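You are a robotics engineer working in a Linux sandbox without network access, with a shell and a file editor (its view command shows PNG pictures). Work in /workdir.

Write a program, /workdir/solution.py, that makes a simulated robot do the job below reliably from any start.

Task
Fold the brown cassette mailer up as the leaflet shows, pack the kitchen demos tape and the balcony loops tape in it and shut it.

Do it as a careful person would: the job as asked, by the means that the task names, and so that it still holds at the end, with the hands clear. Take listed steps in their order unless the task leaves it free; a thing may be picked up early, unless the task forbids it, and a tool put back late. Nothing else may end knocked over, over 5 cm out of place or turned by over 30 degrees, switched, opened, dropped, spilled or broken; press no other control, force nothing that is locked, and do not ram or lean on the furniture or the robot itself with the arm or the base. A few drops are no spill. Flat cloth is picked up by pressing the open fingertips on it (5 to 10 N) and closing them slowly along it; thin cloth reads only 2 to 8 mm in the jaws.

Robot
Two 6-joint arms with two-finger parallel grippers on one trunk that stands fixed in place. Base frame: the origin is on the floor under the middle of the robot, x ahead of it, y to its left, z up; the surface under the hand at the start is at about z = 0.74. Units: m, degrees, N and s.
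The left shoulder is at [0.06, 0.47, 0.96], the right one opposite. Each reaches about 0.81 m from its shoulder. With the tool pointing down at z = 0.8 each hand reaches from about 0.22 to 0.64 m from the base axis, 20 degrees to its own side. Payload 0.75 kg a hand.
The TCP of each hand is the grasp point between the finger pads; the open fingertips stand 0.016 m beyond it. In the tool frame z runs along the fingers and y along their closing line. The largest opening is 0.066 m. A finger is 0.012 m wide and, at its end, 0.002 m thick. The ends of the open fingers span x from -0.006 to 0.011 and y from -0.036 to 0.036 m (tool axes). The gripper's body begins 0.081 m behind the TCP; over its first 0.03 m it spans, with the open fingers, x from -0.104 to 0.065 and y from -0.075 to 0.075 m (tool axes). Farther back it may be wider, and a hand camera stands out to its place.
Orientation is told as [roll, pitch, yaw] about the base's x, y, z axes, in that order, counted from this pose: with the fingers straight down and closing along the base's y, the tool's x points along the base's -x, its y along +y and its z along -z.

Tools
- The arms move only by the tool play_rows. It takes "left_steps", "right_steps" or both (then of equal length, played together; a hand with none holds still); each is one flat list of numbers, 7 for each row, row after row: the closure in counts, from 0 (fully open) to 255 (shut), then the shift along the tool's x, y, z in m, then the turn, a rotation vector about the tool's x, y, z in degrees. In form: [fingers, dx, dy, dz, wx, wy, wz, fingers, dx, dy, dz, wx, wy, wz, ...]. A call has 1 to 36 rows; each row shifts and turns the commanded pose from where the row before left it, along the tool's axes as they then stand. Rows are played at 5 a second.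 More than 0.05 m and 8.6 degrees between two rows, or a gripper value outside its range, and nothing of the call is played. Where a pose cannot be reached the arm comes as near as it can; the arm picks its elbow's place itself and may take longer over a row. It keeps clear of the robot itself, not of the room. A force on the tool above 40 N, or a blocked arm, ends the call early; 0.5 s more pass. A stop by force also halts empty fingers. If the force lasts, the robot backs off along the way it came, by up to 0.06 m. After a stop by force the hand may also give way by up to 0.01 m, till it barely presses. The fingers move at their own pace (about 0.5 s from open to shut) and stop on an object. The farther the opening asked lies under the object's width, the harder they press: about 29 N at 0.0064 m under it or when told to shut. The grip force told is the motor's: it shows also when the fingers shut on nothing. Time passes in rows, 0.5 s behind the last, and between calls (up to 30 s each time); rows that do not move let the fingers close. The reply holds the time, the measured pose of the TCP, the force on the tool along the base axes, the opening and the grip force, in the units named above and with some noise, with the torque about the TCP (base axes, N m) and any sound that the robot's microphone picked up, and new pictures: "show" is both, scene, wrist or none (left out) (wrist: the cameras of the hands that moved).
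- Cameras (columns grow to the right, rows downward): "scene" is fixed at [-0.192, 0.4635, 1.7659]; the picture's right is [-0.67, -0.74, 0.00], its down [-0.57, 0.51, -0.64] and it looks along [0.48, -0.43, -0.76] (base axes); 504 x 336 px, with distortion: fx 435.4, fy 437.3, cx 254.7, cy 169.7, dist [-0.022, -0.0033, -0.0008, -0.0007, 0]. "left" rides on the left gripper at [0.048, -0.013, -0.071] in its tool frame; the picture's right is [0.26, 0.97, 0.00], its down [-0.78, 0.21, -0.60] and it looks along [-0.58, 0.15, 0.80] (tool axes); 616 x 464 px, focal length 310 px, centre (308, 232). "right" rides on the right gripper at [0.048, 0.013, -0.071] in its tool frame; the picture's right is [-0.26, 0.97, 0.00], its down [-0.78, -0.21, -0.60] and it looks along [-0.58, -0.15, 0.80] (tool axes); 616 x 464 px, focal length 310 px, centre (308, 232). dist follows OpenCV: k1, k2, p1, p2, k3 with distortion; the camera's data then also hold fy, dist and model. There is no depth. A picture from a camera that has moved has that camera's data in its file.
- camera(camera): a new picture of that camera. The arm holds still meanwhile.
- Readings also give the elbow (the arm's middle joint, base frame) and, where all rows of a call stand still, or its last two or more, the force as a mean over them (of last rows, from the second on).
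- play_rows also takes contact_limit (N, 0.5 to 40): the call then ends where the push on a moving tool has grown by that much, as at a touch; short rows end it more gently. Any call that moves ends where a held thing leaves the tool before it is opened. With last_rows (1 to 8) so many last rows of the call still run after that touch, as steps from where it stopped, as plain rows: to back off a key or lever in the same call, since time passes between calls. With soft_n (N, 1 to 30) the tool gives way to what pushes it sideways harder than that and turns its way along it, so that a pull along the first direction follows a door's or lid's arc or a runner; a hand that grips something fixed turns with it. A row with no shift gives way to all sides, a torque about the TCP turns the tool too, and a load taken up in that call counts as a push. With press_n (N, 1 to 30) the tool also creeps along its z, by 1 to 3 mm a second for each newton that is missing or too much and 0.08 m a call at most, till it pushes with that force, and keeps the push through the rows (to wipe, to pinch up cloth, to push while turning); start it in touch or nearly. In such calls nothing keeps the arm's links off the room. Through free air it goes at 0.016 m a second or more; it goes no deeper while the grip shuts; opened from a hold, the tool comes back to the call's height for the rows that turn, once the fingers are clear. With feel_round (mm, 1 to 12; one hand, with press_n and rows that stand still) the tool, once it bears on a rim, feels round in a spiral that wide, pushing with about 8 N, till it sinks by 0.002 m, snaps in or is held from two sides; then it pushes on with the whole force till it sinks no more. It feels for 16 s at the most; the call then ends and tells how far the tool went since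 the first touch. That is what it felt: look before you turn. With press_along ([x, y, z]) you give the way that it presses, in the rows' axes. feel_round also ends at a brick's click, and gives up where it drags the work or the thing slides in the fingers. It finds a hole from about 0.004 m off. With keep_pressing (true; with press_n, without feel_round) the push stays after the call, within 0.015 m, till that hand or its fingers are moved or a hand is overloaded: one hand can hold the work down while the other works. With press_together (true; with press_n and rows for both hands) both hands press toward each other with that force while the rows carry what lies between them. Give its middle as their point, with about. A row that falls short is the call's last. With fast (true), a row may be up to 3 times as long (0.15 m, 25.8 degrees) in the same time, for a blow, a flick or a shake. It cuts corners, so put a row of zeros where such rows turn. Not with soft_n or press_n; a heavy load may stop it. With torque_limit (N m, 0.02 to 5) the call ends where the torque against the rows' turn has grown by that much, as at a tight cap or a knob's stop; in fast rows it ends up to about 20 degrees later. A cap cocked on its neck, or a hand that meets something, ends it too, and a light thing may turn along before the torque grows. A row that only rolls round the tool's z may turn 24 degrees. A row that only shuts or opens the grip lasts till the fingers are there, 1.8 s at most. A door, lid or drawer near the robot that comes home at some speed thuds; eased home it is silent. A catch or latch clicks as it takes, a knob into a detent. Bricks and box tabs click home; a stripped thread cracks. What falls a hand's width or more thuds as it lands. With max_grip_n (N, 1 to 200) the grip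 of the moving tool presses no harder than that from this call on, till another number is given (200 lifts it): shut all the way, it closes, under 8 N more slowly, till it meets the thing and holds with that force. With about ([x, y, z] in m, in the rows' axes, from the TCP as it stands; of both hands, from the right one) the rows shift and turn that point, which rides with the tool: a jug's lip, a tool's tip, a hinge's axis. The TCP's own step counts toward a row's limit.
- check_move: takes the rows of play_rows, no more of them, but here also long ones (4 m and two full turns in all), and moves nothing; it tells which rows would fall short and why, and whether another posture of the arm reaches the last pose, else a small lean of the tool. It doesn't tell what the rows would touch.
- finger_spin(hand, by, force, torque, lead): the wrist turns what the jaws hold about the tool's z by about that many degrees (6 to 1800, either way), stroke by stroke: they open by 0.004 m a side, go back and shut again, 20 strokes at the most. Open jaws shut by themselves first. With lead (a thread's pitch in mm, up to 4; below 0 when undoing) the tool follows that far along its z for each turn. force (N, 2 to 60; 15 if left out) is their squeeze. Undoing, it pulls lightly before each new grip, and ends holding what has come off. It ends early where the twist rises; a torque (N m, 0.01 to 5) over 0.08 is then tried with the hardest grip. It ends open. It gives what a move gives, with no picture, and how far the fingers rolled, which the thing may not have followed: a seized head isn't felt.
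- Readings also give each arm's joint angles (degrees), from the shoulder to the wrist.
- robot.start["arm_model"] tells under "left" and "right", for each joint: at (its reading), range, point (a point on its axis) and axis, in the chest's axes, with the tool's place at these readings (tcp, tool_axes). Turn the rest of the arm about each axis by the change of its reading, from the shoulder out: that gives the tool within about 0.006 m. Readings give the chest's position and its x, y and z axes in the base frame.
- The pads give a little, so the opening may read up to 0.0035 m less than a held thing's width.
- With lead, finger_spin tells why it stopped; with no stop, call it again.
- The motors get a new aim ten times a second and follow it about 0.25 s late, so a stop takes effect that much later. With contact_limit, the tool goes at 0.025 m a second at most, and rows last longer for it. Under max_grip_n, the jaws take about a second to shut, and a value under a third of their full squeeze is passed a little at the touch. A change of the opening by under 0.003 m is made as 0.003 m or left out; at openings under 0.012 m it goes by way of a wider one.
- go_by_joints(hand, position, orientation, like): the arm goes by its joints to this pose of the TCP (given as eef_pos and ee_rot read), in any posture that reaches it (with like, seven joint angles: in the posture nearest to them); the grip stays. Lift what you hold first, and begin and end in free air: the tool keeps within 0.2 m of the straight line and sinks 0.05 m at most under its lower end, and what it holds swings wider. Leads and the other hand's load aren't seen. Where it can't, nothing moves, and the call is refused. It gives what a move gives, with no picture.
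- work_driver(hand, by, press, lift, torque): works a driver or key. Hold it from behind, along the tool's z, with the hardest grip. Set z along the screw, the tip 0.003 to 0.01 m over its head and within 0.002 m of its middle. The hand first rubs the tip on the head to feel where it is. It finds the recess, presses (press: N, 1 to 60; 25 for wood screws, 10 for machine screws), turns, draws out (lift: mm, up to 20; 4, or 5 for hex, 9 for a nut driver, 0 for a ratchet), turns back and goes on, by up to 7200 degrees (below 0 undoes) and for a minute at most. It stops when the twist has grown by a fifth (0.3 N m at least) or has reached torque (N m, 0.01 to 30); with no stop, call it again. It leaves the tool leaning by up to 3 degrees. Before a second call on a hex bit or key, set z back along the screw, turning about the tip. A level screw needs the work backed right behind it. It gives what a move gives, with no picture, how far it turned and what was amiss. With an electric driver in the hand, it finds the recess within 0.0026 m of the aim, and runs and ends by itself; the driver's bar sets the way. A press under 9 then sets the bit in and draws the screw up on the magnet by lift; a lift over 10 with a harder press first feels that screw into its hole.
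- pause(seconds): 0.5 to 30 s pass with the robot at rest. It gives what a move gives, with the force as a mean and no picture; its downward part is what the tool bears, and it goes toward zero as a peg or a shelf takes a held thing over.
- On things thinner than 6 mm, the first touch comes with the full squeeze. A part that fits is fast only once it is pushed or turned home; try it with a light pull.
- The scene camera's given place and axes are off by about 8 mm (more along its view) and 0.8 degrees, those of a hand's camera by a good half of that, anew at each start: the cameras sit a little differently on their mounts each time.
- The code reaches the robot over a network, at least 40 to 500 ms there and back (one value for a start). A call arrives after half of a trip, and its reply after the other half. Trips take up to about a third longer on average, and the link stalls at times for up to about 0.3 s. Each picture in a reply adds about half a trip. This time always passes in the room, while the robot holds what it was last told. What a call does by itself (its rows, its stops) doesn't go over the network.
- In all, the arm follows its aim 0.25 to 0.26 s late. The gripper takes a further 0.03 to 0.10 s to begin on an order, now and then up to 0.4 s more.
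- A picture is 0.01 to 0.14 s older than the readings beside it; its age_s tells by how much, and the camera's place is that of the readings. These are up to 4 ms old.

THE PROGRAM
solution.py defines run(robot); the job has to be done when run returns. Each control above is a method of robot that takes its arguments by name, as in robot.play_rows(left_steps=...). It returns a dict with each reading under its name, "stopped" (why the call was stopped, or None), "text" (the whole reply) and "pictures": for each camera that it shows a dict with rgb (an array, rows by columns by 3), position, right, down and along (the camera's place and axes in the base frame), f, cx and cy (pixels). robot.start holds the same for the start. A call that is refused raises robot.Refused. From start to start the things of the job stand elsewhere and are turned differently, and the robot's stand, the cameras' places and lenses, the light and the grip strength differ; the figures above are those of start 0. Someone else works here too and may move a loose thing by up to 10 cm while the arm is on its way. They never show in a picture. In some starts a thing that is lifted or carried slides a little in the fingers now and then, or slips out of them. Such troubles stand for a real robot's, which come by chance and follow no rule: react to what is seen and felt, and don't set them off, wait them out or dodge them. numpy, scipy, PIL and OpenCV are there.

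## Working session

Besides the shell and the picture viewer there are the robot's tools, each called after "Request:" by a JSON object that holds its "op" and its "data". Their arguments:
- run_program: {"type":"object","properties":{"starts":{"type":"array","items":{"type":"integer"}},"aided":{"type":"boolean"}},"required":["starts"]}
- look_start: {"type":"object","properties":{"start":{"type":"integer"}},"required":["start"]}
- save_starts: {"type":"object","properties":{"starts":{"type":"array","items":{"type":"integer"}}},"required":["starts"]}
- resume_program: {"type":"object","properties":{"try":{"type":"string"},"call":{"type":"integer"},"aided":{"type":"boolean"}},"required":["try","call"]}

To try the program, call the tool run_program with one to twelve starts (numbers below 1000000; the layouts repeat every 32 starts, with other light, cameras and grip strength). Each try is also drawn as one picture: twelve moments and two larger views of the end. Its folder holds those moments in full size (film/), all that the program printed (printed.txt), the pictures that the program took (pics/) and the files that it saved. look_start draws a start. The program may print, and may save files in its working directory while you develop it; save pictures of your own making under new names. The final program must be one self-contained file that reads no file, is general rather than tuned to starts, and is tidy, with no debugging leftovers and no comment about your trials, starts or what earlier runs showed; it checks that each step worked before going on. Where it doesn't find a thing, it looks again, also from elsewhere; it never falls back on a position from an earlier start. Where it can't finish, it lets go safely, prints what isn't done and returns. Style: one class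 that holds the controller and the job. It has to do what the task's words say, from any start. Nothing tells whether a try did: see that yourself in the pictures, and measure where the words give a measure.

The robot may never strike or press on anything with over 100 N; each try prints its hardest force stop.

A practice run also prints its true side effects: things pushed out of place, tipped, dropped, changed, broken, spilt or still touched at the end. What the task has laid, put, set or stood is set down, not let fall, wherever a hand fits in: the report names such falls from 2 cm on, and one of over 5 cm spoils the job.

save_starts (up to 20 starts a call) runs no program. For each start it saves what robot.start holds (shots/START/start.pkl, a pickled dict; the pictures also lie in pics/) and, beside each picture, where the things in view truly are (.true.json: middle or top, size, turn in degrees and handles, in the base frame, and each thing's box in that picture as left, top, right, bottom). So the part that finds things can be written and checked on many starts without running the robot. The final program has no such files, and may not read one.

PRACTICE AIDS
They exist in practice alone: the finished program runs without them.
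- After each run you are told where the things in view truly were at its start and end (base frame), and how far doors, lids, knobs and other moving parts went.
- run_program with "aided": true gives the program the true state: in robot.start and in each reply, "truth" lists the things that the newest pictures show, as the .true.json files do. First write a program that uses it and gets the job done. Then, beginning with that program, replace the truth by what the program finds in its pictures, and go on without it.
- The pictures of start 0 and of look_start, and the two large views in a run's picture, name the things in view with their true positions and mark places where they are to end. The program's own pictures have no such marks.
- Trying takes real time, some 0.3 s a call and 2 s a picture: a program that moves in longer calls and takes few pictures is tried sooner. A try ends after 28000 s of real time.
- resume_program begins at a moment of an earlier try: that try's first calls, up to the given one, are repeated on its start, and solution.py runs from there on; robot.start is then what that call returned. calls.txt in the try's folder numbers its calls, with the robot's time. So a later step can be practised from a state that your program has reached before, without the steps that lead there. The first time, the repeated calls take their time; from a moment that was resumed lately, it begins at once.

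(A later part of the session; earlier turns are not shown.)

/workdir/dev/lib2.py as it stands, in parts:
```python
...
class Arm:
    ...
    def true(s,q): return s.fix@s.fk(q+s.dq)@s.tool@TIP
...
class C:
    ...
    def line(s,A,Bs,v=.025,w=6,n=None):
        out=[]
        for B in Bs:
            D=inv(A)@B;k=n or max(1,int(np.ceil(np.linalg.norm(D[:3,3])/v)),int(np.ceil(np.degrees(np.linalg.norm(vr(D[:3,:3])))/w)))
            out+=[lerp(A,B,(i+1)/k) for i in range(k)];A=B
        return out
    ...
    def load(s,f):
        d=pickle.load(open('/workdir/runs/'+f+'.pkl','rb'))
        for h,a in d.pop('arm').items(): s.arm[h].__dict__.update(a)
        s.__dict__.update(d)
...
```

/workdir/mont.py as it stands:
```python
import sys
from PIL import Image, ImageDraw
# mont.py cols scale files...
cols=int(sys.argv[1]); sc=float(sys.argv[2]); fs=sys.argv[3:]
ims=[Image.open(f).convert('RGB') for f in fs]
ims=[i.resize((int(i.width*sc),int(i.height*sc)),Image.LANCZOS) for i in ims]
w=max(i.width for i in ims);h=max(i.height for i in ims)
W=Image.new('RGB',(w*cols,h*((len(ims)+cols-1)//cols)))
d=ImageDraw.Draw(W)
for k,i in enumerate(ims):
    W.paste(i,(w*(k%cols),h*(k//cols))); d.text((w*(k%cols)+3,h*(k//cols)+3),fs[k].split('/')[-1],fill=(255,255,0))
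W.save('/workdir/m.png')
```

View /workdir/m.png

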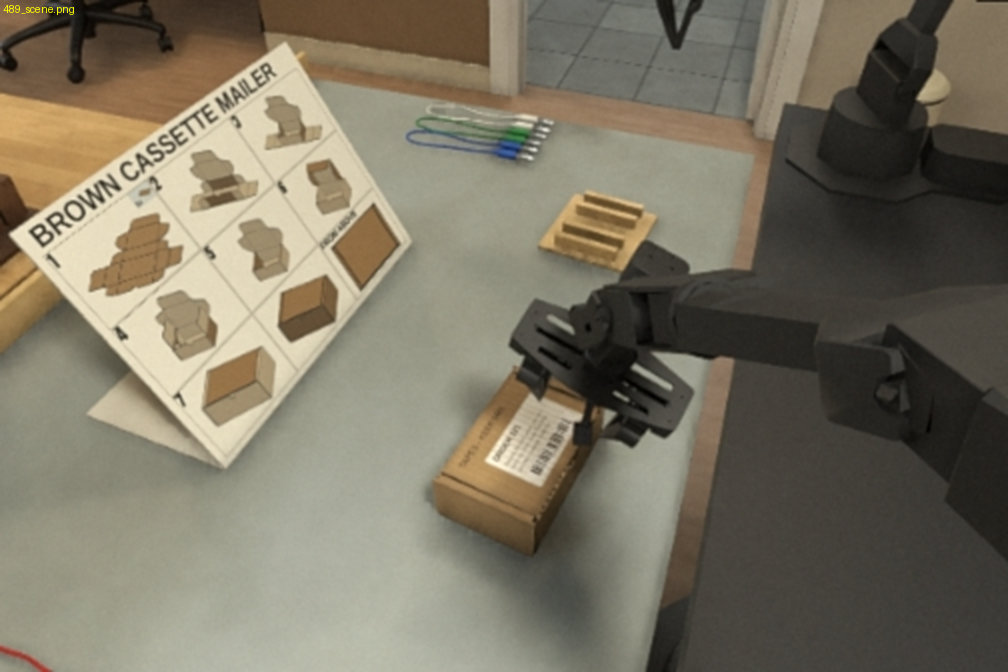

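```bash
cd /workdir; for f in t10 t11 t12 t14 e3 util; do echo "--- $f"; cat dev/$f.py; done; python3 -c "
import pickle,numpy as np
np.set_printoptions(precision=4,suppress=True,linewidth=200)
c=pickle.load(open('dev/cal2.pkl','rb'))
for s,v in c.items():
    for h in('left','right'): print(s,h,{k:(np.degrees(x).round(2) if k=='dq' else x[:3].round(4).tolist()) for k,x in v[h].items()})
"
```

```text
--- t10
import sys;sys.path.insert(0,'dev')
exec(open('dev/lib1.py').read());exec(open('dev/vis1.py').read())
from scipy.sparse import lil_matrix
def model(m,w,L=32):
    a0,a1,e0,e1,b0,b1,t0,t1=m[:8];P=[];D=[];O=[]
    for sg in(1,-1):
        for s in np.arange(3,44,3.):
            P.append([-a0-a1*s,sg*(w/2+e0+e1*s),16-s]);D.append([-a1,sg*e1,-1]);O.append([-1,-sg,0])
            if s<L: P.append([b0+b1*s,sg*(w/2+t0+t1*s),16-s]);D.append([b1,sg*t1,-1]);O.append([1,sg,0])
        for x in (0,2,4,6):
            P.append([x,sg*(w/2+m[8]),16]);D.append([1,0,0]);O.append([0,-sg,1])
    return np.array(P)/1000,np.array(D,float),np.array(O,float)
def edges(p,T,P,D,O,r):
    f=gaussian_filter(np.minimum(p['rgb'].astype(float).mean(-1),110),.7)
    uv=proj(p,T,P);t=proj(p,T,P+D*1e-4)-uv;n=proj(p,T,P+O*1e-4)-uv
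    nn=np.c_[-t[:,1],t[:,0]];nn/=np.linalg.norm(nn,axis=1)[:,None];nn*=np.sign((nn*n).sum(1))[:,None]
    s=np.arange(-r-3,r+3.1,.5);q=uv[:,None]+s[None,:,None]*nn[:,None]-.5
    ok=(uv[:,0]>5)&(uv[:,0]<610)&(uv[:,1]<458)
    v=map_coordinates(f,[q[...,1],q[...,0]],order=1,mode='nearest')
    g=(v[:,4:]-v[:,:-4])*(v[:,:-4]<70);ss=s[2:-2];k=g[:,4:-4].argmax(1)+4;i=np.arange(len(k));ok&=g[i,k]>15
    raw=map_coordinates(p['rgb'].astype(float).mean(-1),[q[...,1],q[...,0]],order=1,mode='nearest');g=raw[:,4:]-raw[:,:-4]
    w=np.stack([np.maximum(g[i,k+d],0)**2 for d in range(-3,4)],1);off=ss[k]+.5*(w@np.arange(-3,4))/(w.sum(1)+1e-9)
    return ok,uv+nn*off[:,None],nn
SG=np.r_[[.008]*3,[.003]*3]
def fitm(ps,T0,m,x=np.zeros(6),rs=(22,10,4,3)):
    M=[model(m,w) for p,w in ps]
    for r in rs:
        E=[edges(p,T0@dT(x),*k,r) for (p,w),k in zip(ps,M)]
        fn=lambda x:np.concatenate([((proj(p,T0@dT(x),k[0][ok])-tg[ok])*nn[ok]).sum(1) for (p,w),k,(ok,tg,nn) in zip(ps,M,E)]+[x/SG*.5])
        res=least_squares(fn,x,loss='cauchy',f_scale=max(.7,r/5),x_scale=SG);x=res.x
    return x,E,np.median(abs(res.fun[:-6]))
if __name__=='__main__':
    D=[]
    for st in(2,5,8):
        L=pickle.load(open(f'runs/010_start{st}/log.pkl','rb'));L=[l['o'] for l in L if l['tag']=='finger'][:4]
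        for h in('left','right'):
            o=L[0];M=mk(o[h+'_eef_pos'],rpy(*o[h+'_ee_rot']))
            D.append([[(o['pictures'][h],o[h+'_width']*1000) for o in L],inv(camT(o['pictures'][h]))@M,np.zeros(6),h]);print([w for p,w in D[-1][0]])
    for i in range(32):
        if i in(2,5,8): continue
        s=pickle.load(open(f'shots/{i}/start.pkl','rb'))
        for h in('left','right'):
            p=s['pictures'][h];M=mk(s[h+'_eef_pos'],rpy(*s[h+'_ee_rot']));D.append([[(p,66)],inv(camT(p))@M,np.zeros(6),h])
    m=np.array([1.257,.354,-.125,.095,8.476,.207,2.539,.411,0]);N=len(D);K=len(m)
    for it in range(4):
        EE=[]
        for d in D:
            d[2],E,e=fitm(d[0],d[1],m,d[2],(22,10,4) if it<2 else(5,3));EE.append((E,e))
        n=[sum(k[0].sum() for k in E)+6 for E,e in EE];S=lil_matrix((sum(n),K+6*N));o=0
        for k in range(N): S[o:o+n[k],:K]=1;S[o:o+n[k],K+6*k:K+6+6*k]=1;o+=n[k]
        def fn(z):
            out=[];cache={}
            for k,(d,(E,e)) in enumerate(zip(D,EE)):
                x=z[K+6*k:K+6+6*k]
                for (p,w),(ok,tg,nn) in zip(d[0],E):
                    if w not in cache: cache[w]=model(z[:K],w)[0]
                    out.append(((proj(p,d[1]@dT(x),cache[w][ok])-tg[ok])*nn[ok]).sum(1))
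                out.append(x/SG*.5)
            return np.concatenate(out)
        z=least_squares(fn,np.r_[m,np.ravel([d[2] for d in D])],jac_sparsity=S,loss='soft_l1',x_scale=np.r_[[1,.03]*4,1,np.tile(SG,N)],max_nfev=25).x
        m=z[:K];X=z[K:].reshape(N,6)
        for d,x in zip(D,X): d[2]=x
        print(np.round(m,3).tolist(),np.median([e[1] for e in EE]),[round(e[1],2) for e in EE[:6]],'mean',X.mean(0)*1000,'sd',X.std(0)*1000)
    print(X[:6]*1000)
    for d in D[:6]:
        print([ (fitm([pw],d[1],m)[0]*1000).round(1).tolist() for pw in d[0][::2]])
    pickle.dump((m,X[:6]),open('dev/mount.pkl','wb'))
--- t11
import sys;sys.path.insert(0,'dev')
exec(open('dev/lib1.py').read());exec(open('dev/vis1.py').read())
m,X=pickle.load(open('dev/mount.pkl','rb'))
out={}
for si,st in enumerate((2,5,8)):
    L=pickle.load(open(f'runs/010_start{st}/log.pkl','rb'))
    t=[t for t in pickle.load(open(f'shots/{st}/start.pkl','rb')).get('truth',[])]
    V=[]
    for l in L:
        if l['tag']!='view': continue
        o=l['o'];h=list(o['pictures'])[0];p=o['pictures'][h];a=Arm(h)
        M=mk(o[h+'_eef_pos'],rpy(*o[h+'_ee_rot']));q=a.ik(M,np.radians(np.delete(o[h+'_joint angles'],2)))
        CT=inv(camT(p))@M@dT(X[2*si+(h=='right')])
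        sc,B=find_blank(p,M@inv(CT));T,I,n,e=fit_flat(p,CT@inv(M)@B)
        tr=[t for t in o['truth'] if t['name']=='brown cassette mailer']
        Bm=M@inv(CT)@T
        print(st,h,round(sc,2),n,round(e,2),Bm[:3,3]*1000,np.degrees(vr(Bm[:3,:3])),tr and (tr[0]['centre'],tr[0]['yaw']+90))
        V.append(dict(h=h,q=q,CT=CT,T=T,I=I,n=n,e=e,dir=l['dir'],tr=tr))
    out[st]=dict(V=V,touch={h:[(Arm(h).ik(mk(l['o'][h+'_eef_pos'],rpy(*l['o'][h+'_ee_rot'])),np.radians(np.delete(l['o'][h+'_joint angles'],2))),l['qd'][h],l['o'][h+'_wrist_force']) for l in L if l['tag']=='touch '+h] for h in('left','right')})
pickle.dump(out,open('dev/views.pkl','wb'))
--- t12
import sys;sys.path.insert(0,'dev')
exec(open('dev/lib1.py').read());exec(open('dev/vis1.py').read())
D=pickle.load(open('dev/views.pkl','rb'))
def fit(V,h,terms,verbose=True):
    a=Arm(h);V=[v for v in V if v['h']==h]
    feats=dict(c=lambda v:np.ones(6),g=lambda v:a.grav(v['q']),d=lambda v:v['dir'],s=lambda v:np.tanh(a.grav(v['q'])/.05),q=lambda v:v['q']-V[0]['q'],sin=lambda v:np.sin(v['q']),cos=lambda v:np.cos(v['q']))
    F=[np.array([feats[t](v) for t in terms if t in feats]) for v in V];n=len(F[0])
    tr=V[0]['tr'][0];B0=mk([*tr['centre'][:2],.74],Rz(tr['yaw']+90))
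    def Bs(x):
        B=B0@mk([x[0],x[1],x[2]],Rz(np.degrees(x[3])))
        return B
    def pred(x,v,f): return a.fk(v['q']+(f*x[10:].reshape(n,6)).sum(0))
    def err(x): return [logT(v['CT']@dT(x[4:10]*('m' in terms))@inv(pred(x,v,f))@Bs(x)@inv(v['T'])) for v,f in zip(V,F)]
    W=[np.linalg.cholesky(inv(inv(v['I'])*1.5**2+np.diag([.001]*3+[.0003]*3)**2)).T for v in V]
    fn=lambda x:np.r_[np.concatenate([w@e for w,e in zip(W,err(x))]),x[:4]/[.003,.003,.001 if 'z' not in terms else .01,.01],x[4:10]/.003,x[10:]/.05]
    r=least_squares(fn,np.zeros(10+6*n),x_scale=.01);x=r.x
    E=np.array([(inv(Bs(x))@pred(x,v,f)@TIP-inv(v['T'])@v['CT']@dT(x[4:10]*('m' in terms))@TIP)[:3,3] for v,f in zip(V,F)])*1000
    print(h[0],terms,'chi',round(r.cost*2,1),'tip rms',np.sqrt((E**2).mean(0)),'B',x[:4]*[1000,1000,1000,57.3],'m',x[4:10]*1000 if 'm' in terms else '',*[np.degrees(k) for k in x[10:].reshape(n,6)])
    return x
if __name__=='__main__':
  for st in D:
    for h in('left','right'):
        print(st)
        for terms in(['c'],['c','z'],['c','m'],['c','g'],['c','d'],['c','s'],['c','q'],['c','g','d']): fit(D[st]['V'],h,terms)
--- t14
import sys;sys.path.insert(0,'dev')
from t12 import *
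cal={}
for st in D:
  cal[st]={}
  for h in('left','right'):
    x=fit(D[st]['V'],h,['c','m']);a=Arm(h)
    V=[v for v in D[st]['V'] if v['h']==h];tr=V[0]['tr'][0];B=mk([*tr['centre'][:2],.74],Rz(tr['yaw']+90))
    cal[st][h]=dict(dq=x[10:],tool=inv(dT(x[4:10])),CT=V[0]['CT'],fix=B@inv(B@mk(x[:3],Rz(np.degrees(x[3])))))
  cal[st]['B']=B
pickle.dump(cal,open('dev/cal2.pkl','wb'))
--- e3
def run(robot):
    c=C(robot);rng=np.random.default_rng(int(robot.start['left_eef_pos'][0]*1e4))
    try:
        p=robot.start['pictures']['left'];sc,B=find_blank(p,camT(p));c.B=B;Bi=inv(B)
        W=lambda T:Bi@T@TIP
        c.sync('right',mk([.33,-.3,1.0],rpy(0,0,0)));c.sync('left',mk([.33,.3,1.0],rpy(0,0,0)))
        c.go(left=W(mk([.42,.42,.86],rpy(0,30,-90))),right=W(mk([.36,-.46,.9],rpy(0,30,60))))
        for w in(.066,.05,.035,.02,0):
            c.go(left=c.goal('left'),right=c.goal('right'),g=dict(left=cnt(w),right=cnt(w)),hold=4,show='wrist');c.log[-1]['tag']='finger'
        c.go(left=W(mk([.33,.3,.95],rpy(0,0,0))),right=W(mk([.33,-.35,1.0],rpy(0,0,0))),g=dict(left=0,right=0))
        for h,sg in(('left',1),('right',-1)):
            k=0
            while k<10:
                R=rv([np.radians(rng.uniform(-40,15))*sg,np.radians(rng.uniform(-25,25)),0])@rpy(0,0,-sg*rng.uniform(-20,190))
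                cam=R@np.array([-.58+.25,.15*sg,.8+.2]);z=rng.uniform(.82,.93)
                p=(B@[.03,sg*.04,0,1])[:3]+np.r_[rng.uniform(-.04,.04,2),0]-cam/-cam[2]*(z-.74+.06)-R@[.048,0,-.071]
                T=mk(p,R);q=c.q(h);ok=p[2]>.83 and .27<p[0]<.48 and (p[1]>B[1,3]-.1 or p[2]>.87)
                for t in np.linspace(0,1,12):
                    q=c.arm[h].ik(lerp(c.cmd[h],T,t),q)
                    if c.arm[h].margin(q)<6 or abs(q[4])<.35 or q[2]<.55: ok=False;break
                if not ok: continue
                k+=1;c.go(**{h:W(T)},hold=3,show='wrist');c.log[-1].update(tag='view',dir=c.arm[h].dir.copy(),B=B)
            c.go(**{h:P(0,-20 if sg<0 else 20,60,0,0,sg*25)},g={h:255})
            for z in range(16,-16,-3):
                c.go(**{h:P(0,-20 if sg<0 else 20,z,0,0,sg*25)},hold=1);c.log[-1].update(tag='touch '+h)
                if c.tip(h)[2,3]*1000>z+3.5: break
            c.show(h)
            c.go(**{h:P(0,-20 if sg<0 else 20,60,0,0,sg*25)})
            c.go(**{h:W(mk([.33,.35*sg,1.0],rpy(0,0,0)))})
            if sg>0:c.go(right=W(mk([.33,-.15,.95],rpy(0,0,0))))
    finally: c.save()
--- util
import numpy as np, json, cv2, pickle, glob
from PIL import Image
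from scipy.spatial.transform import Rotation as Rot
np.set_printoptions(precision=4,suppress=True,linewidth=200)
def load(f):
    p=json.load(open(f.replace('.png','.json')))
    p={k:(np.array(v) if isinstance(v,list) else v) for k,v in p.items()}
    p['rgb']=np.array(Image.open(f).convert('RGB'));return p
def camT(p):
    T=np.eye(4);R=np.c_[p['right'],p['down'],p['along']];U,_,V=np.linalg.svd(R);T[:3,:3]=U@V;T[:3,3]=p['position'];return T
def pose(x,y,z,yaw):
    T=np.eye(4);T[:3,:3]=Rot.from_euler('z',yaw,degrees=True).as_matrix();T[:3,3]=x,y,z;return T
def proj(p,Tcb,X):
    c=X@Tcb[:3,:3].T+Tcb[:3,3]
    return np.stack([p['f']*c[...,0]/c[...,2]+p['cx'],p.get('fy',p['f'])*c[...,1]/c[...,2]+p['cy']],-1)
def rect(p,Tcb,x0=-.13,x1=.28,y0=-.22,y1=.22,res=.0005,z=0.0025):
    xs=np.arange(x1,x0,-res);ys=np.arange(y1,y0,-res)
    X=np.stack([*np.meshgrid(xs,ys,indexing='ij'),np.full((len(xs),len(ys)),z)],-1)
    uv=proj(p,Tcb,X).astype(np.float32)-0.5
    return cv2.remap(p['rgb'],uv[...,0],uv[...,1],cv2.INTER_CUBIC)
2 left {'dq': array([-0.78,  0.04, -0.01,  1.92,  0.6 ,  1.33]), 'tool': [[1.0, 0.0001, -0.0017, -0.0007], [-0.0001, 1.0, -0.0009, 0.0002], [0.0017, 0.0009, 1.0, 0.001]], 'CT': [[0.254, 0.9672, -0.0057, -0.0003], [-0.7815, 0.2018, -0.5904, 0.0004], [-0.5699, 0.1544, 0.8071, 0.0841]], 'fix': [[1.0, 0.0019, 0.0, 0.0009], [-0.0019, 1.0, 0.0, -0.0001], [0.0, 0.0, 1.0, 0.0008]]}
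2 right {'dq': array([ 0.04,  0.2 , -0.15,  0.39, -0.33,  0.95]), 'tool': [[1.0, -0.0001, -0.0024, -0.0013], [0.0001, 1.0, -0.0003, -0.0011], [0.0024, 0.0003, 1.0, -0.0]], 'CT': [[-0.2623, 0.965, 0.0009, -0.0039], [-0.7724, -0.2094, -0.5997, 0.0022], [-0.5785, -0.158, 0.8002, 0.0838]], 'fix': [[1.0, 0.0051, 0.0, -0.0014], [-0.0051, 1.0, 0.0, 0.0011], [0.0, 0.0, 1.0, 0.0004]]}
5 left {'dq': array([-0.34,  0.21, -0.21,  0.4 ,  0.94, -1.25]), 'tool': [[1.0, -0.0001, -0.0035, -0.0006], [0.0001, 1.0, -0.0033, 0.0012], [0.0035, 0.0033, 1.0, 0.0019]], 'CT': [[0.2567, 0.9665, -0.0019, 0.0027], [-0.7751, 0.2047, -0.5977, -0.0069], [-0.5773, 0.1549, 0.8017, 0.0838]], 'fix': [[1.0, 0.0041, 0.0, 0.001], [-0.0041, 1.0, 0.0, 0.0004], [0.0, 0.0, 1.0, 0.0006]]}
5 right {'dq': array([-0.34,  0.57, -0.18,  0.14,  0.72, -2.  ]), 'tool': [[1.0, 0.0001, -0.0009, 0.0008], [-0.0001, 1.0, -0.0017, -0.0006], [0.0009, 0.0017, 1.0, 0.0006]], 'CT': [[-0.2646, 0.9643, -0.0087, -0.0004], [-0.7736, -0.2176, -0.5952, -0.0062], [-0.5759, -0.1507, 0.8035, 0.086]], 'fix': [[1.0, 0.0079, 0.0, -0.0009], [-0.0079, 1.0, 0.0, 0.0055], [0.0, 0.0, 1.0, 0.0019]]}
8 left {'dq': array([-0.48,  0.14,  0.21, -0.67,  1.53,  2.87]), 'tool': [[1.0, 0.0002, -0.0005, -0.0012], [-0.0002, 1.0, 0.0003, 0.0004], [0.0005, -0.0003, 1.0, 0.0017]], 'CT': [[0.251, 0.9679, -0.0118, -0.0031], [-0.7778, 0.1944, -0.5977, -0.0015], [-0.5762, 0.1592, 0.8016, 0.0865]], 'fix': [[1.0, 0.0009, 0.0, 0.0028], [-0.0009, 1.0, 0.0, -0.004], [0.0, 0.0, 1.0, 0.0015]]}
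8 right {'dq': array([-0.01, -0.09,  0.07,  0.9 , -0.54,  2.64]), 'tool': [[1.0, -0.0002, -0.0048, -0.0003], [0.0002, 1.0, 0.0012, 0.0007], [0.0048, -0.0012, 1.0, -0.0003]], 'CT': [[-0.2545, 0.967, 0.0067, -0.0], [-0.7769, -0.2004, -0.5969, -0.0056], [-0.5759, -0.1571, 0.8023, 0.0977]], 'fix': [[1.0, -0.0034, 0.0, 0.0004], [0.0034, 1.0, 0.0, -0.0019], [0.0, 0.0, 1.0, -0.0]]}
```

```bash
cd /workdir; python3 mont.py 4 0.62 $(for i in 1 4 7 8 11 13 17 20 23 26 29 31; do echo shots/$i/pics/000_left.png; done)
```

```text
(no output)
```

View /workdir/m.png

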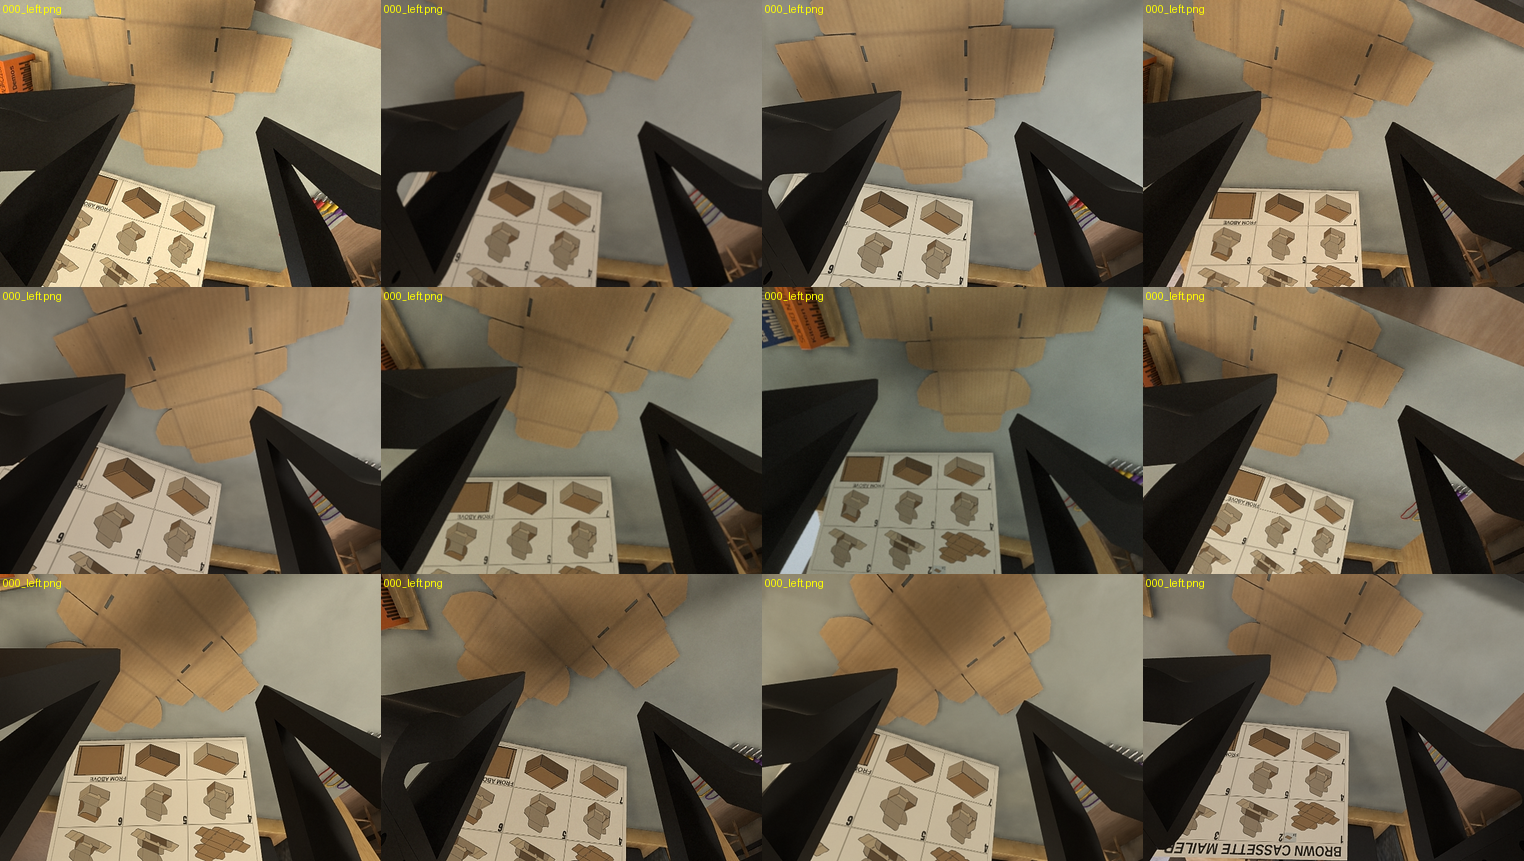

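```bash
cd /workdir; python3 - <<'E'
import pickle,numpy as np,json
np.set_printoptions(precision=3,suppress=True,linewidth=200)
L=pickle.load(open('dev/layouts.pkl','rb'));print(type(L),L[0] if not isinstance(L,dict) else list(L.items())[0])
for i in range(32):
    s=pickle.load(open(f'shots/{i}/start.pkl','rb'));T={}
    for c in('scene','left','right'):
        t=json.load(open(f'shots/{i}/pics/000_{c}.true.json'));t=t if isinstance(t,list) else t.get('things',t)
        for k in t: T[k['name']]=k
    f=lambda n:(np.array(T[n]['centre'][:3]),T[n]['yaw']+90) if n in T else None
    print(i,*f('brown cassette mailer'),'K',*(f('kitchen demos tape') or ''),'ch',s['chest position'],'L',np.array(s['left_eef_pos']).round(2),'R',np.array(s['right_eef_pos']).round(2))
print(s['arm_model']['left']);print(s.keys());print({k:v for k,v in s['pictures']['left'].items() if k!='rgb'})
E
```

```text
<class 'dict'> (0, {'brown cassette mailer': {'name': 'brown cassette mailer', 'centre': [0.331, 0.041, 0.741], 'size': [0.166, 0.105, 0.003], 'yaw': -102.0, 'tilt': 0, 'foot_top_z': [0.74, 0.743], 'box': [115, 0, 334, 137]}, 'kitchen demos tape': {'name': 'kitchen demos tape', 'centre': [0.412, -0.227, 0.784], 'size': [0.017, 0.109, 0.07], 'yaw': -56.0, 'tilt': 0, 'foot_top_z': [0.749, 0.819]}, 'brown cassette mailer inside': {'name': 'brown cassette mailer inside', 'top': [0.335, 0.04, 0.743], 'size': [0.122, 0.078], 'yaw': -102.0}, 'balcony loops tape': {'name': 'balcony loops tape', 'centre': [0.457, -0.294, 0.784], 'size': [0.017, 0.109, 0.07], 'yaw': -56.0, 'tilt': 0, 'foot_top_z': [0.749, 0.819]}, 'brown cassette mailer left outer wall': {'name': 'brown cassette mailer left outer wall', 'centre': [0.355, 0.151, 0.741], 'moves': 'turns', 'axis': [0.98, -0.21, 0.0], 'pivot': [0.348,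 0.123, 0.741], 'now': -0.0, 'shut_open': [90.0, 0.0], 'box': [285, 30, 390, 161]}, 'brown cassette mailer left wall top': {'name': 'brown cassette mailer left wall top', 'centre': [0.361, 0.183, 0.741], 'moves': 'turns', 'axis': [0.98, -0.21, 0.0], 'pivot': [0.361, 0.179, 0.741], 'now': 0.0, 'shut_open': [90.0, 0.0], 'box': [335, 67, 392, 160]}, 'brown cassette mailer left front ear': {'name': 'brown cassette mailer left front ear', 'centre': [0.274, 0.159, 0.741], 'handles': [[0.282, 0.175, 0.741]], 'moves': 'turns', 'axis': [0.98, -0.21, 0.0], 'pivot': [0.267, 0.137, 0.741], 'now': -0.0, 'shut_open': [90.0, 0.0], 'box': [333, 0, 403, 50]}, 'brown cassette mailer left back ear': {'name': 'brown cassette mailer left back ear', 'centre': [0.431, 0.125, 0.741], 'handles': [[0.431, 0.143, 0.741]], 'moves': 'turns', 'axis': [0.98, -0.21, 0.0], 'pivot': [0.428, 0.102, 0.741], 'now': 0.0, 'shut_open': [90.0, 0.0], 'box': [262, 138, 319, 187]}, 'brown cassette mailer front wall': {'name': 'brown cassette mailer front wall', 'centre': [0.252, 0.058, 0.741], 'moves': 'turns', 'axis': [0.21, 0.98, 0.0], 'pivot': [0.28, 0.052, 0.741], 'now': 0.0, 'shut_open': [90.0, 0.0], 'box': [286, 0, 343, 28]}, 'brown cassette mailer back wall': {'name': 'brown cassette mailer back wall', 'centre': [0.411, 0.024, 0.741], 'moves': 'turns', 'axis': [-0.21, -0.98, 0.0], 'pivot': [0.382, 0.03, 0.741], 'now': -0.0, 'shut_open': [90.0, 0.0], 'box': [109, 57, 282, 181]}, 'brown cassette mailer left inner wall': {'name': 'brown cassette mailer left inner wall', 'centre': [0.368, 0.214, 0.741], 'handles': [[0.373, 0.234, 0.741]], 'moves': 'turns', 'axis': [0.98, -0.21, 0.0], 'pivot': [0.362, 0.186, 0.741], 'now': 0.0, 'shut_open': [90.0, 0.0], 'box': [340, 70, 436, 178]}, 'brown cassette mailer left lid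 wing': {'name': 'brown cassette mailer left lid wing', 'centre': [0.509, 0.098, 0.741], 'handles': [[0.523, 0.115, 0.741]], 'moves': 'turns', 'axis': [0.98, -0.21, 0.0], 'pivot': [0.502, 0.078, 0.741], 'now': 0.0, 'shut_open': [90.0, 0.0], 'box': [228, 180, 278, 243]}, 'brown cassette mailer lid': {'name': 'brown cassette mailer lid', 'centre': [0.489, 0.007, 0.741], 'moves': 'turns', 'axis': [-0.21, -0.98, 0.0], 'pivot': [0.439, 0.018, 0.741], 'now': -0.0, 'shut_open': [90.0, 0.0], 'box': [114, 121, 255, 244]}, 'brown cassette mailer right outer wall': {'name': 'brown cassette mailer right outer wall', 'centre': [0.307, -0.069, 0.741], 'moves': 'turns', 'axis': [-0.98, 0.21, 0.0], 'pivot': [0.313, -0.04, 0.741], 'now': -0.0, 'shut_open': [90.0, 0.0], 'box': [40, 0, 122, 55]}, 'brown cassette mailer right front ear': {'name': 'brown cassette mailer right front ear', 'centre': [0.231, -0.043, 0.741], 'handles': [[0.231, -0.061, 0.741]], 'moves': 'turns', 'axis': [-0.98, 0.21, 0.0], 'pivot': [0.234, -0.02, 0.741], 'now': -0.0, 'shut_open': [90.0, 0.0]}, 'brown cassette mailer right back ear': {'name': 'brown cassette mailer right back ear', 'centre': [0.388, -0.076, 0.741], 'handles': [[0.38, -0.093, 0.741]], 'moves': 'turns', 'axis': [-0.98, 0.21, 0.0], 'pivot': [0.395, -0.054, 0.741], 'now': 0.0, 'shut_open': [90.0, 0.0], 'box': [56, 35, 118, 115]}})
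0 [0.331 0.041 0.741] -12.0 K [ 0.412 -0.227  0.784] 34.0 ch [0.0001, -0.0, 0.9601] L [0.34 0.1  1.  ] R [ 0.33 -0.26  1.07]
1 [0.353 0.096 0.741] 10.0 K [ 0.461 -0.164  0.784] -6.0 ch [-0.0001, 0.0002, 0.9601] L [0.32 0.14 1.04] R [ 0.27 -0.1   1.07]
2 [0.336 0.035 0.741] -4.0 K [ 0.395 -0.265  0.784] -7.0 ch [-0.0, -0.0001, 0.9599] L [0.29 0.01 1.05] R [ 0.35 -0.23  1.05]
3 [0.355 0.017 0.742] 16.0 K [ 0.382 -0.219  0.785] 16.0 ch [-0.0002, -0.0001, 0.9598] L [0.34 0.08 0.98] R [ 0.42 -0.31  1.02]
4 [0.324 0.133 0.741] -4.0 K [ 0.417 -0.165  0.784] -4.0 ch [0.0001, -0.0001, 0.96] L [0.37 0.2  0.99] R [ 0.33 -0.13  0.99]
5 [0.268 0.118 0.742] 28.0 K [ 0.394 -0.117  0.785] -7.0 ch [0.0001, 0.0001, 0.96] L [0.38 0.18 1.  ] R [ 0.34 -0.1   0.99]
6 [0.353 0.012 0.741] -10.0 K [ 0.482 -0.215  0.784] -7.0 ch [0.0001, -0.0001, 0.9598] L [0.35 0.06 1.  ] R [ 0.41 -0.32  1.07]
7 [0.391 0.049 0.741] 22.0 K [ 0.401 -0.226  0.784] -3.0 ch [0.0002, 0.0001, 0.96] L [0.34 0.09 0.98] R [ 0.34 -0.24  1.03]
8 [0.314 0.055 0.741] -1.0 K [ 0.448 -0.232  0.784] -16.0 ch [0.0, -0.0001, 0.96] L [0.29 0.04 1.04] R [ 0.45 -0.28  0.97]
9 [0.395 0.118 0.741] 11.0 K [ 0.442 -0.173  0.784] 8.0 ch [0.0001, -0.0, 0.9601] L [0.32 0.15 1.07] R [ 0.38 -0.17  0.98]
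10 [0.319 0.04  0.741] 27.0 K [ 0.377 -0.227  0.784] -4.0 ch [0.0, 0.0001, 0.9599] L [0.35 0.04 1.02] R [ 0.35 -0.28  1.02]
11 [0.369 0.19  0.741] 34.0 K [ 0.341 -0.12   0.784] 10.0 ch [0.0001, 0.0001, 0.9601] L [0.37 0.19 0.98] R [ 0.34 -0.1   0.97]
12 [0.298 0.127 0.741] 19.0 K [ 0.387 -0.116  0.784] -4.0 ch [0.0003, 0.0001, 0.96] L [0.32 0.16 1.06] R [ 0.33 -0.14  1.05]
13 [0.303 0.15  0.741] -4.0 K [ 0.406 -0.125  0.784] 15.0 ch [-0.0002, -0.0, 0.9602] L [0.33 0.13 0.99] R [ 0.34 -0.11  1.  ]
14 [0.309 0.098 0.742] -24.0 K [ 0.387 -0.113  0.785] -7.0 ch [-0.0, -0.0001, 0.96] L [0.31 0.17 1.04] R [ 0.39 -0.15  0.95]
15 [0.301 0.057 0.741] 1.0 K [ 0.389 -0.227  0.784] -3.0 ch [-0.0001, -0.0001, 0.96] L [0.34 0.09 0.98] R [ 0.45 -0.34  1.04]
16 [0.265 0.158 0.742] -24.0 K [ 0.382 -0.051  0.785] 9.0 ch [0.0, 0.0001, 0.9604] L [0.31 0.17 1.05] R [ 0.35 -0.05  1.  ]
17 [0.285 0.139 0.741] 20.0 K [ 0.367 -0.111  0.784] 17.0 ch [0.0002, 0.0, 0.96] L [0.33 0.13 1.06] R [ 0.33 -0.12  1.02]
18 [0.341 0.133 0.741] 3.0 K [ 0.363 -0.178  0.784] 15.0 ch [0.0002, 0.0001, 0.9599] L [0.33 0.12 1.03] R [ 0.32 -0.16  1.06]
19 [0.328 0.07  0.741] -23.0 K [ 0.434 -0.173  0.784] 3.0 ch [0.0, -0.0, 0.96] L [0.35 0.07 0.97] R [ 0.42 -0.25  1.  ]
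20 [ 0.36  -0.019  0.741] -3.0 K [ 0.441 -0.266  0.784] 7.0 ch [-0.0, 0.0, 0.9601] L [0.29 0.04 1.04] R [ 0.36 -0.31  1.  ]
21 [0.314 0.203 0.741] 20.0 K [ 0.35  -0.066  0.784] -3.0 ch [0.0001, 0.0, 0.9599] L [0.35 0.23 1.06] R [ 0.35 -0.06  0.98]
22 [0.375 0.14  0.741] 6.0 K [ 0.489 -0.126  0.784] 1.0 ch [-0.0002, 0.0, 0.96] L [0.32 0.14 1.05] R [ 0.34 -0.71  1.01]
23 [0.376 0.086 0.742] -29.0 K [ 0.315 -0.143  0.785] 23.0 ch [0.0002, -0.0, 0.9599] L [0.33 0.12 1.01] R [ 0.44 -0.24  0.97]
24 [0.323 0.172 0.741] -11.0 K [ 0.374 -0.11   0.784] 16.0 ch [-0.0001, 0.0, 0.96] L [0.37 0.2  1.02] R [ 0.33 -0.12  1.  ]
25 [0.301 0.194 0.741] -16.0 K [ 0.441 -0.092  0.784] -5.0 ch [0.0001, -0.0002, 0.9599] L [0.37 0.2  1.04] R [ 0.28 -0.07  1.04]
26 [0.286 0.084 0.741] -29.0 K [ 0.37  -0.179  0.784] 15.0 ch [0.0, -0.0001, 0.96] L [0.34 0.08 1.01] R [ 0.32 -0.16  1.06]
27 [0.317 0.061 0.741] -11.0 K [ 0.396 -0.138  0.784] -20.0 ch [0.0001, -0.0, 0.9599] L [0.28 0.07 1.04] R [ 0.36 -0.22  1.04]
28 [0.335 0.14  0.741] 10.0 K [ 0.397 -0.182  0.784] -16.0 ch [-0.0001, 0.0001, 0.9599] L [0.37 0.19 1.01] R [ 0.27 -0.11  1.07]
29 [0.353 0.184 0.741] -32.0 K [ 0.359 -0.129  0.784] -7.0 ch [-0.0001, 0.0, 0.9602] L [0.38 0.18 1.  ] R [ 0.28 -0.07  1.05]
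30 [0.362 0.094 0.741] -22.0 K [ 0.4   -0.224  0.784] 13.0 ch [-0.0001, 0.0, 0.96] L [0.35 0.08 1.04] R [ 0.36 -0.22  1.06]
31 [0.279 0.142 0.741] -10.0 K [ 0.359 -0.167  0.784] -2.0 ch [-0.0001, 0.0, 0.9601] L [0.31 0.17 1.08] R [ 0.33 -0.12  1.  ]
{'at': [50.04, 6.69, 0.0, 78.3, -0.03, 95.78, 49.9], 'range': [[-175.0, 175.0], [-104.0, 70.0], [0.0, 0.0], [2.0, 178.0], [-175.0, 175.0], [-105.0, 126.0], [-175.0, 175.0]], 'point': [[0.06, 0.47, -0.0481], [0.06, 0.47, 0.0], [0.06, 0.47, 0.0], [0.1204, 0.3979, 0.291], [0.2484, 0.2452, 0.3085], [0.3124, 0.1688, 0.3172], [0.3115, 0.17, 0.2125]], 'axis': [[0.0, 0.0, -1.0], [0.7664, 0.6423, 0.0], [0.0, 0.0, 0.0], [0.7664, 0.6423, 0.0], [-0.6399, 0.7635, -0.0873], [0.7664, 0.6424, 0.0006], [0.0082, -0.0107, 0.9999]], 'slides': [False, False, False, False, False, False, False], 'tcp': [0.3108, 0.171, 0.1175], 'tool_axes': [[-1.0, 0.0015, 0.0075], [0.0016, 0.9999, 0.0107], [-0.0075, 0.0107, -0.9999]]}
dict_keys(['stopped', 'text', 'clock', 'left_eef_pos', 'left_ee_rot', 'left_wrist_force', 'left_moment', 'left_width', 'left_grasp_force', 'left_joint angles', 'left_elbow', 'right_eef_pos', 'right_ee_rot', 'right_wrist_force', 'right_moment', 'right_width', 'right_grasp_force', 'right_joint angles', 'right_elbow', 'chest position', 'chest axes', 'pictures', 'arm_model'])
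{'position': array([0.263, 0.157, 1.148]), 'right': array([-0.255,  0.967,  0.012]), 'down': array([0.78 , 0.199, 0.593]), 'along': array([ 0.571,  0.161, -0.805]), 'f': 309.9, 'cx': 308.0, 'cy': 232.0, 'age_s': 0.104}
```

```bash
cd /workdir; grep -h -i "left the tool" -r runs/*/printed.txt | head -3; python3 - <<'E'
import pickle,glob
for f in sorted(glob.glob('runs/04[0-2]*/log.pkl'))+glob.glob('runs/03[6-9]*/log.pkl'):
    for l in pickle.load(open(f,'rb')):
        if l['o']['stopped']: print(f,l['n'],l['o']['stopped'],l['o']['text'][:260])
E
python3 - <<'E'
import sys;sys.path.insert(0,'dev')
exec(open('/workdir/dev/lib2.py').read());exec(open('/workdir/dev/vis1.py').read())
H=np.zeros((300,300));rows=[]
for i in range(32):
    s=pickle.load(open(f'shots/{i}/start.pkl','rb'))
    for h in('left','right'):
        im=gaussian_filter(s['pictures'][h]['rgb'].astype(np.float32),(1,1,0))+1;L=np.log(im);u=L[...,0]-L[...,1];v=L[...,1]-L[...,2];br=im.max(-1)
        ok=br>60;g=ok&(abs(u)<.15)&(abs(v)<.2);t=np.median(u[g]),np.median(v[g])
        k=ok&(u-t[0]>.15)&(v-t[1]>.2)&(u-t[0]<.45)
        if h=='left': rows.append([*t,np.median(u[k])-t[0],np.median(v[k])-t[1],np.median(br[g]),np.percentile(br[400:,:60],50)])
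        H+=np.histogram2d((v-t[1])[ok],(u-t[0])[ok],300,[[-.4,1.1],[-.4,1.1]])[0]
rows=np.array(rows);print(rows.min(0),rows.max(0),rows.mean(0))
im=cv2.applyColorMap((255*np.log1p(H)/np.log1p(H.max())).astype(np.uint8),cv2.COLORMAP_JET);im=cv2.resize(im,(600,600),interpolation=0)
for x in np.arange(-.4,1.1,.2):
    p=int(round((x+.4)*400));cv2.line(im,(p,0),(p,600),(255,255,255),1);cv2.line(im,(0,p),(600,p),(255,255,255),1);cv2.putText(im,'%.1f'%x,(p+2,12),0,.4,(255,255,255));cv2.putText(im,'%.1f'%x,(2,p+12),0,.4,(255,255,255))
cv2.imwrite('m.png',im)
E
```

```text
NOTE 189 stopped in row 3 (right hand) the held thing left the tool; the commanded pose is now the measured one
NOTE 191 stopped in row 3 (right hand) the held thing left the tool; the commanded pose is now the measured one
NOTE 205 stopped in row 5 (right hand) the held thing left the tool; the commanded pose is now the measured one
runs/040_start2/log.pkl 303 stopped in row 2 (right hand): the force on the tool passed its limit at 42 N (the readings are from after the stop); the commanded pose is now the measured one clock: 933.6
left_eef_pos: [0.3347, 0.3526, 1.02]
left_ee_rot: [1.2, -1.8, -2.1]
left_wrist_force: [-0.6, 0.4, -0.5]
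left_moment: [-0.02, -0.02, 0.01]
left_width: 0.0
left_grasp_force: 22.9
left_joint angles: [24.3, -11.6, 0.0, 110.5, -1.8, 79.9, 22.5]
left_el
runs/036_start2/log.pkl 205 stopped in row 5 (right hand): the held thing left the tool; the commanded pose is now the measured one clock: 756.9
left_eef_pos: [0.3398, 0.2151, 0.7901]
left_ee_rot: [-1.7, 48.9, 81.1]
left_wrist_force: [-0.9, 0.2, 4.7]
left_moment: [0.09, -0.08, 0.1]
left_width: 0.014
left_grasp_force: 0.1
left_joint angles: [19.5, 28.2, 0.0, 128.0, 81.5, 48.0, 30.3]
left_el
[ -0.04   0.05   0.2    0.25 131.09  11.86] [  0.07   0.17   0.24   0.3  204.21 204.35] [  0.02   0.13   0.22   0.27 159.07  40.89]
```

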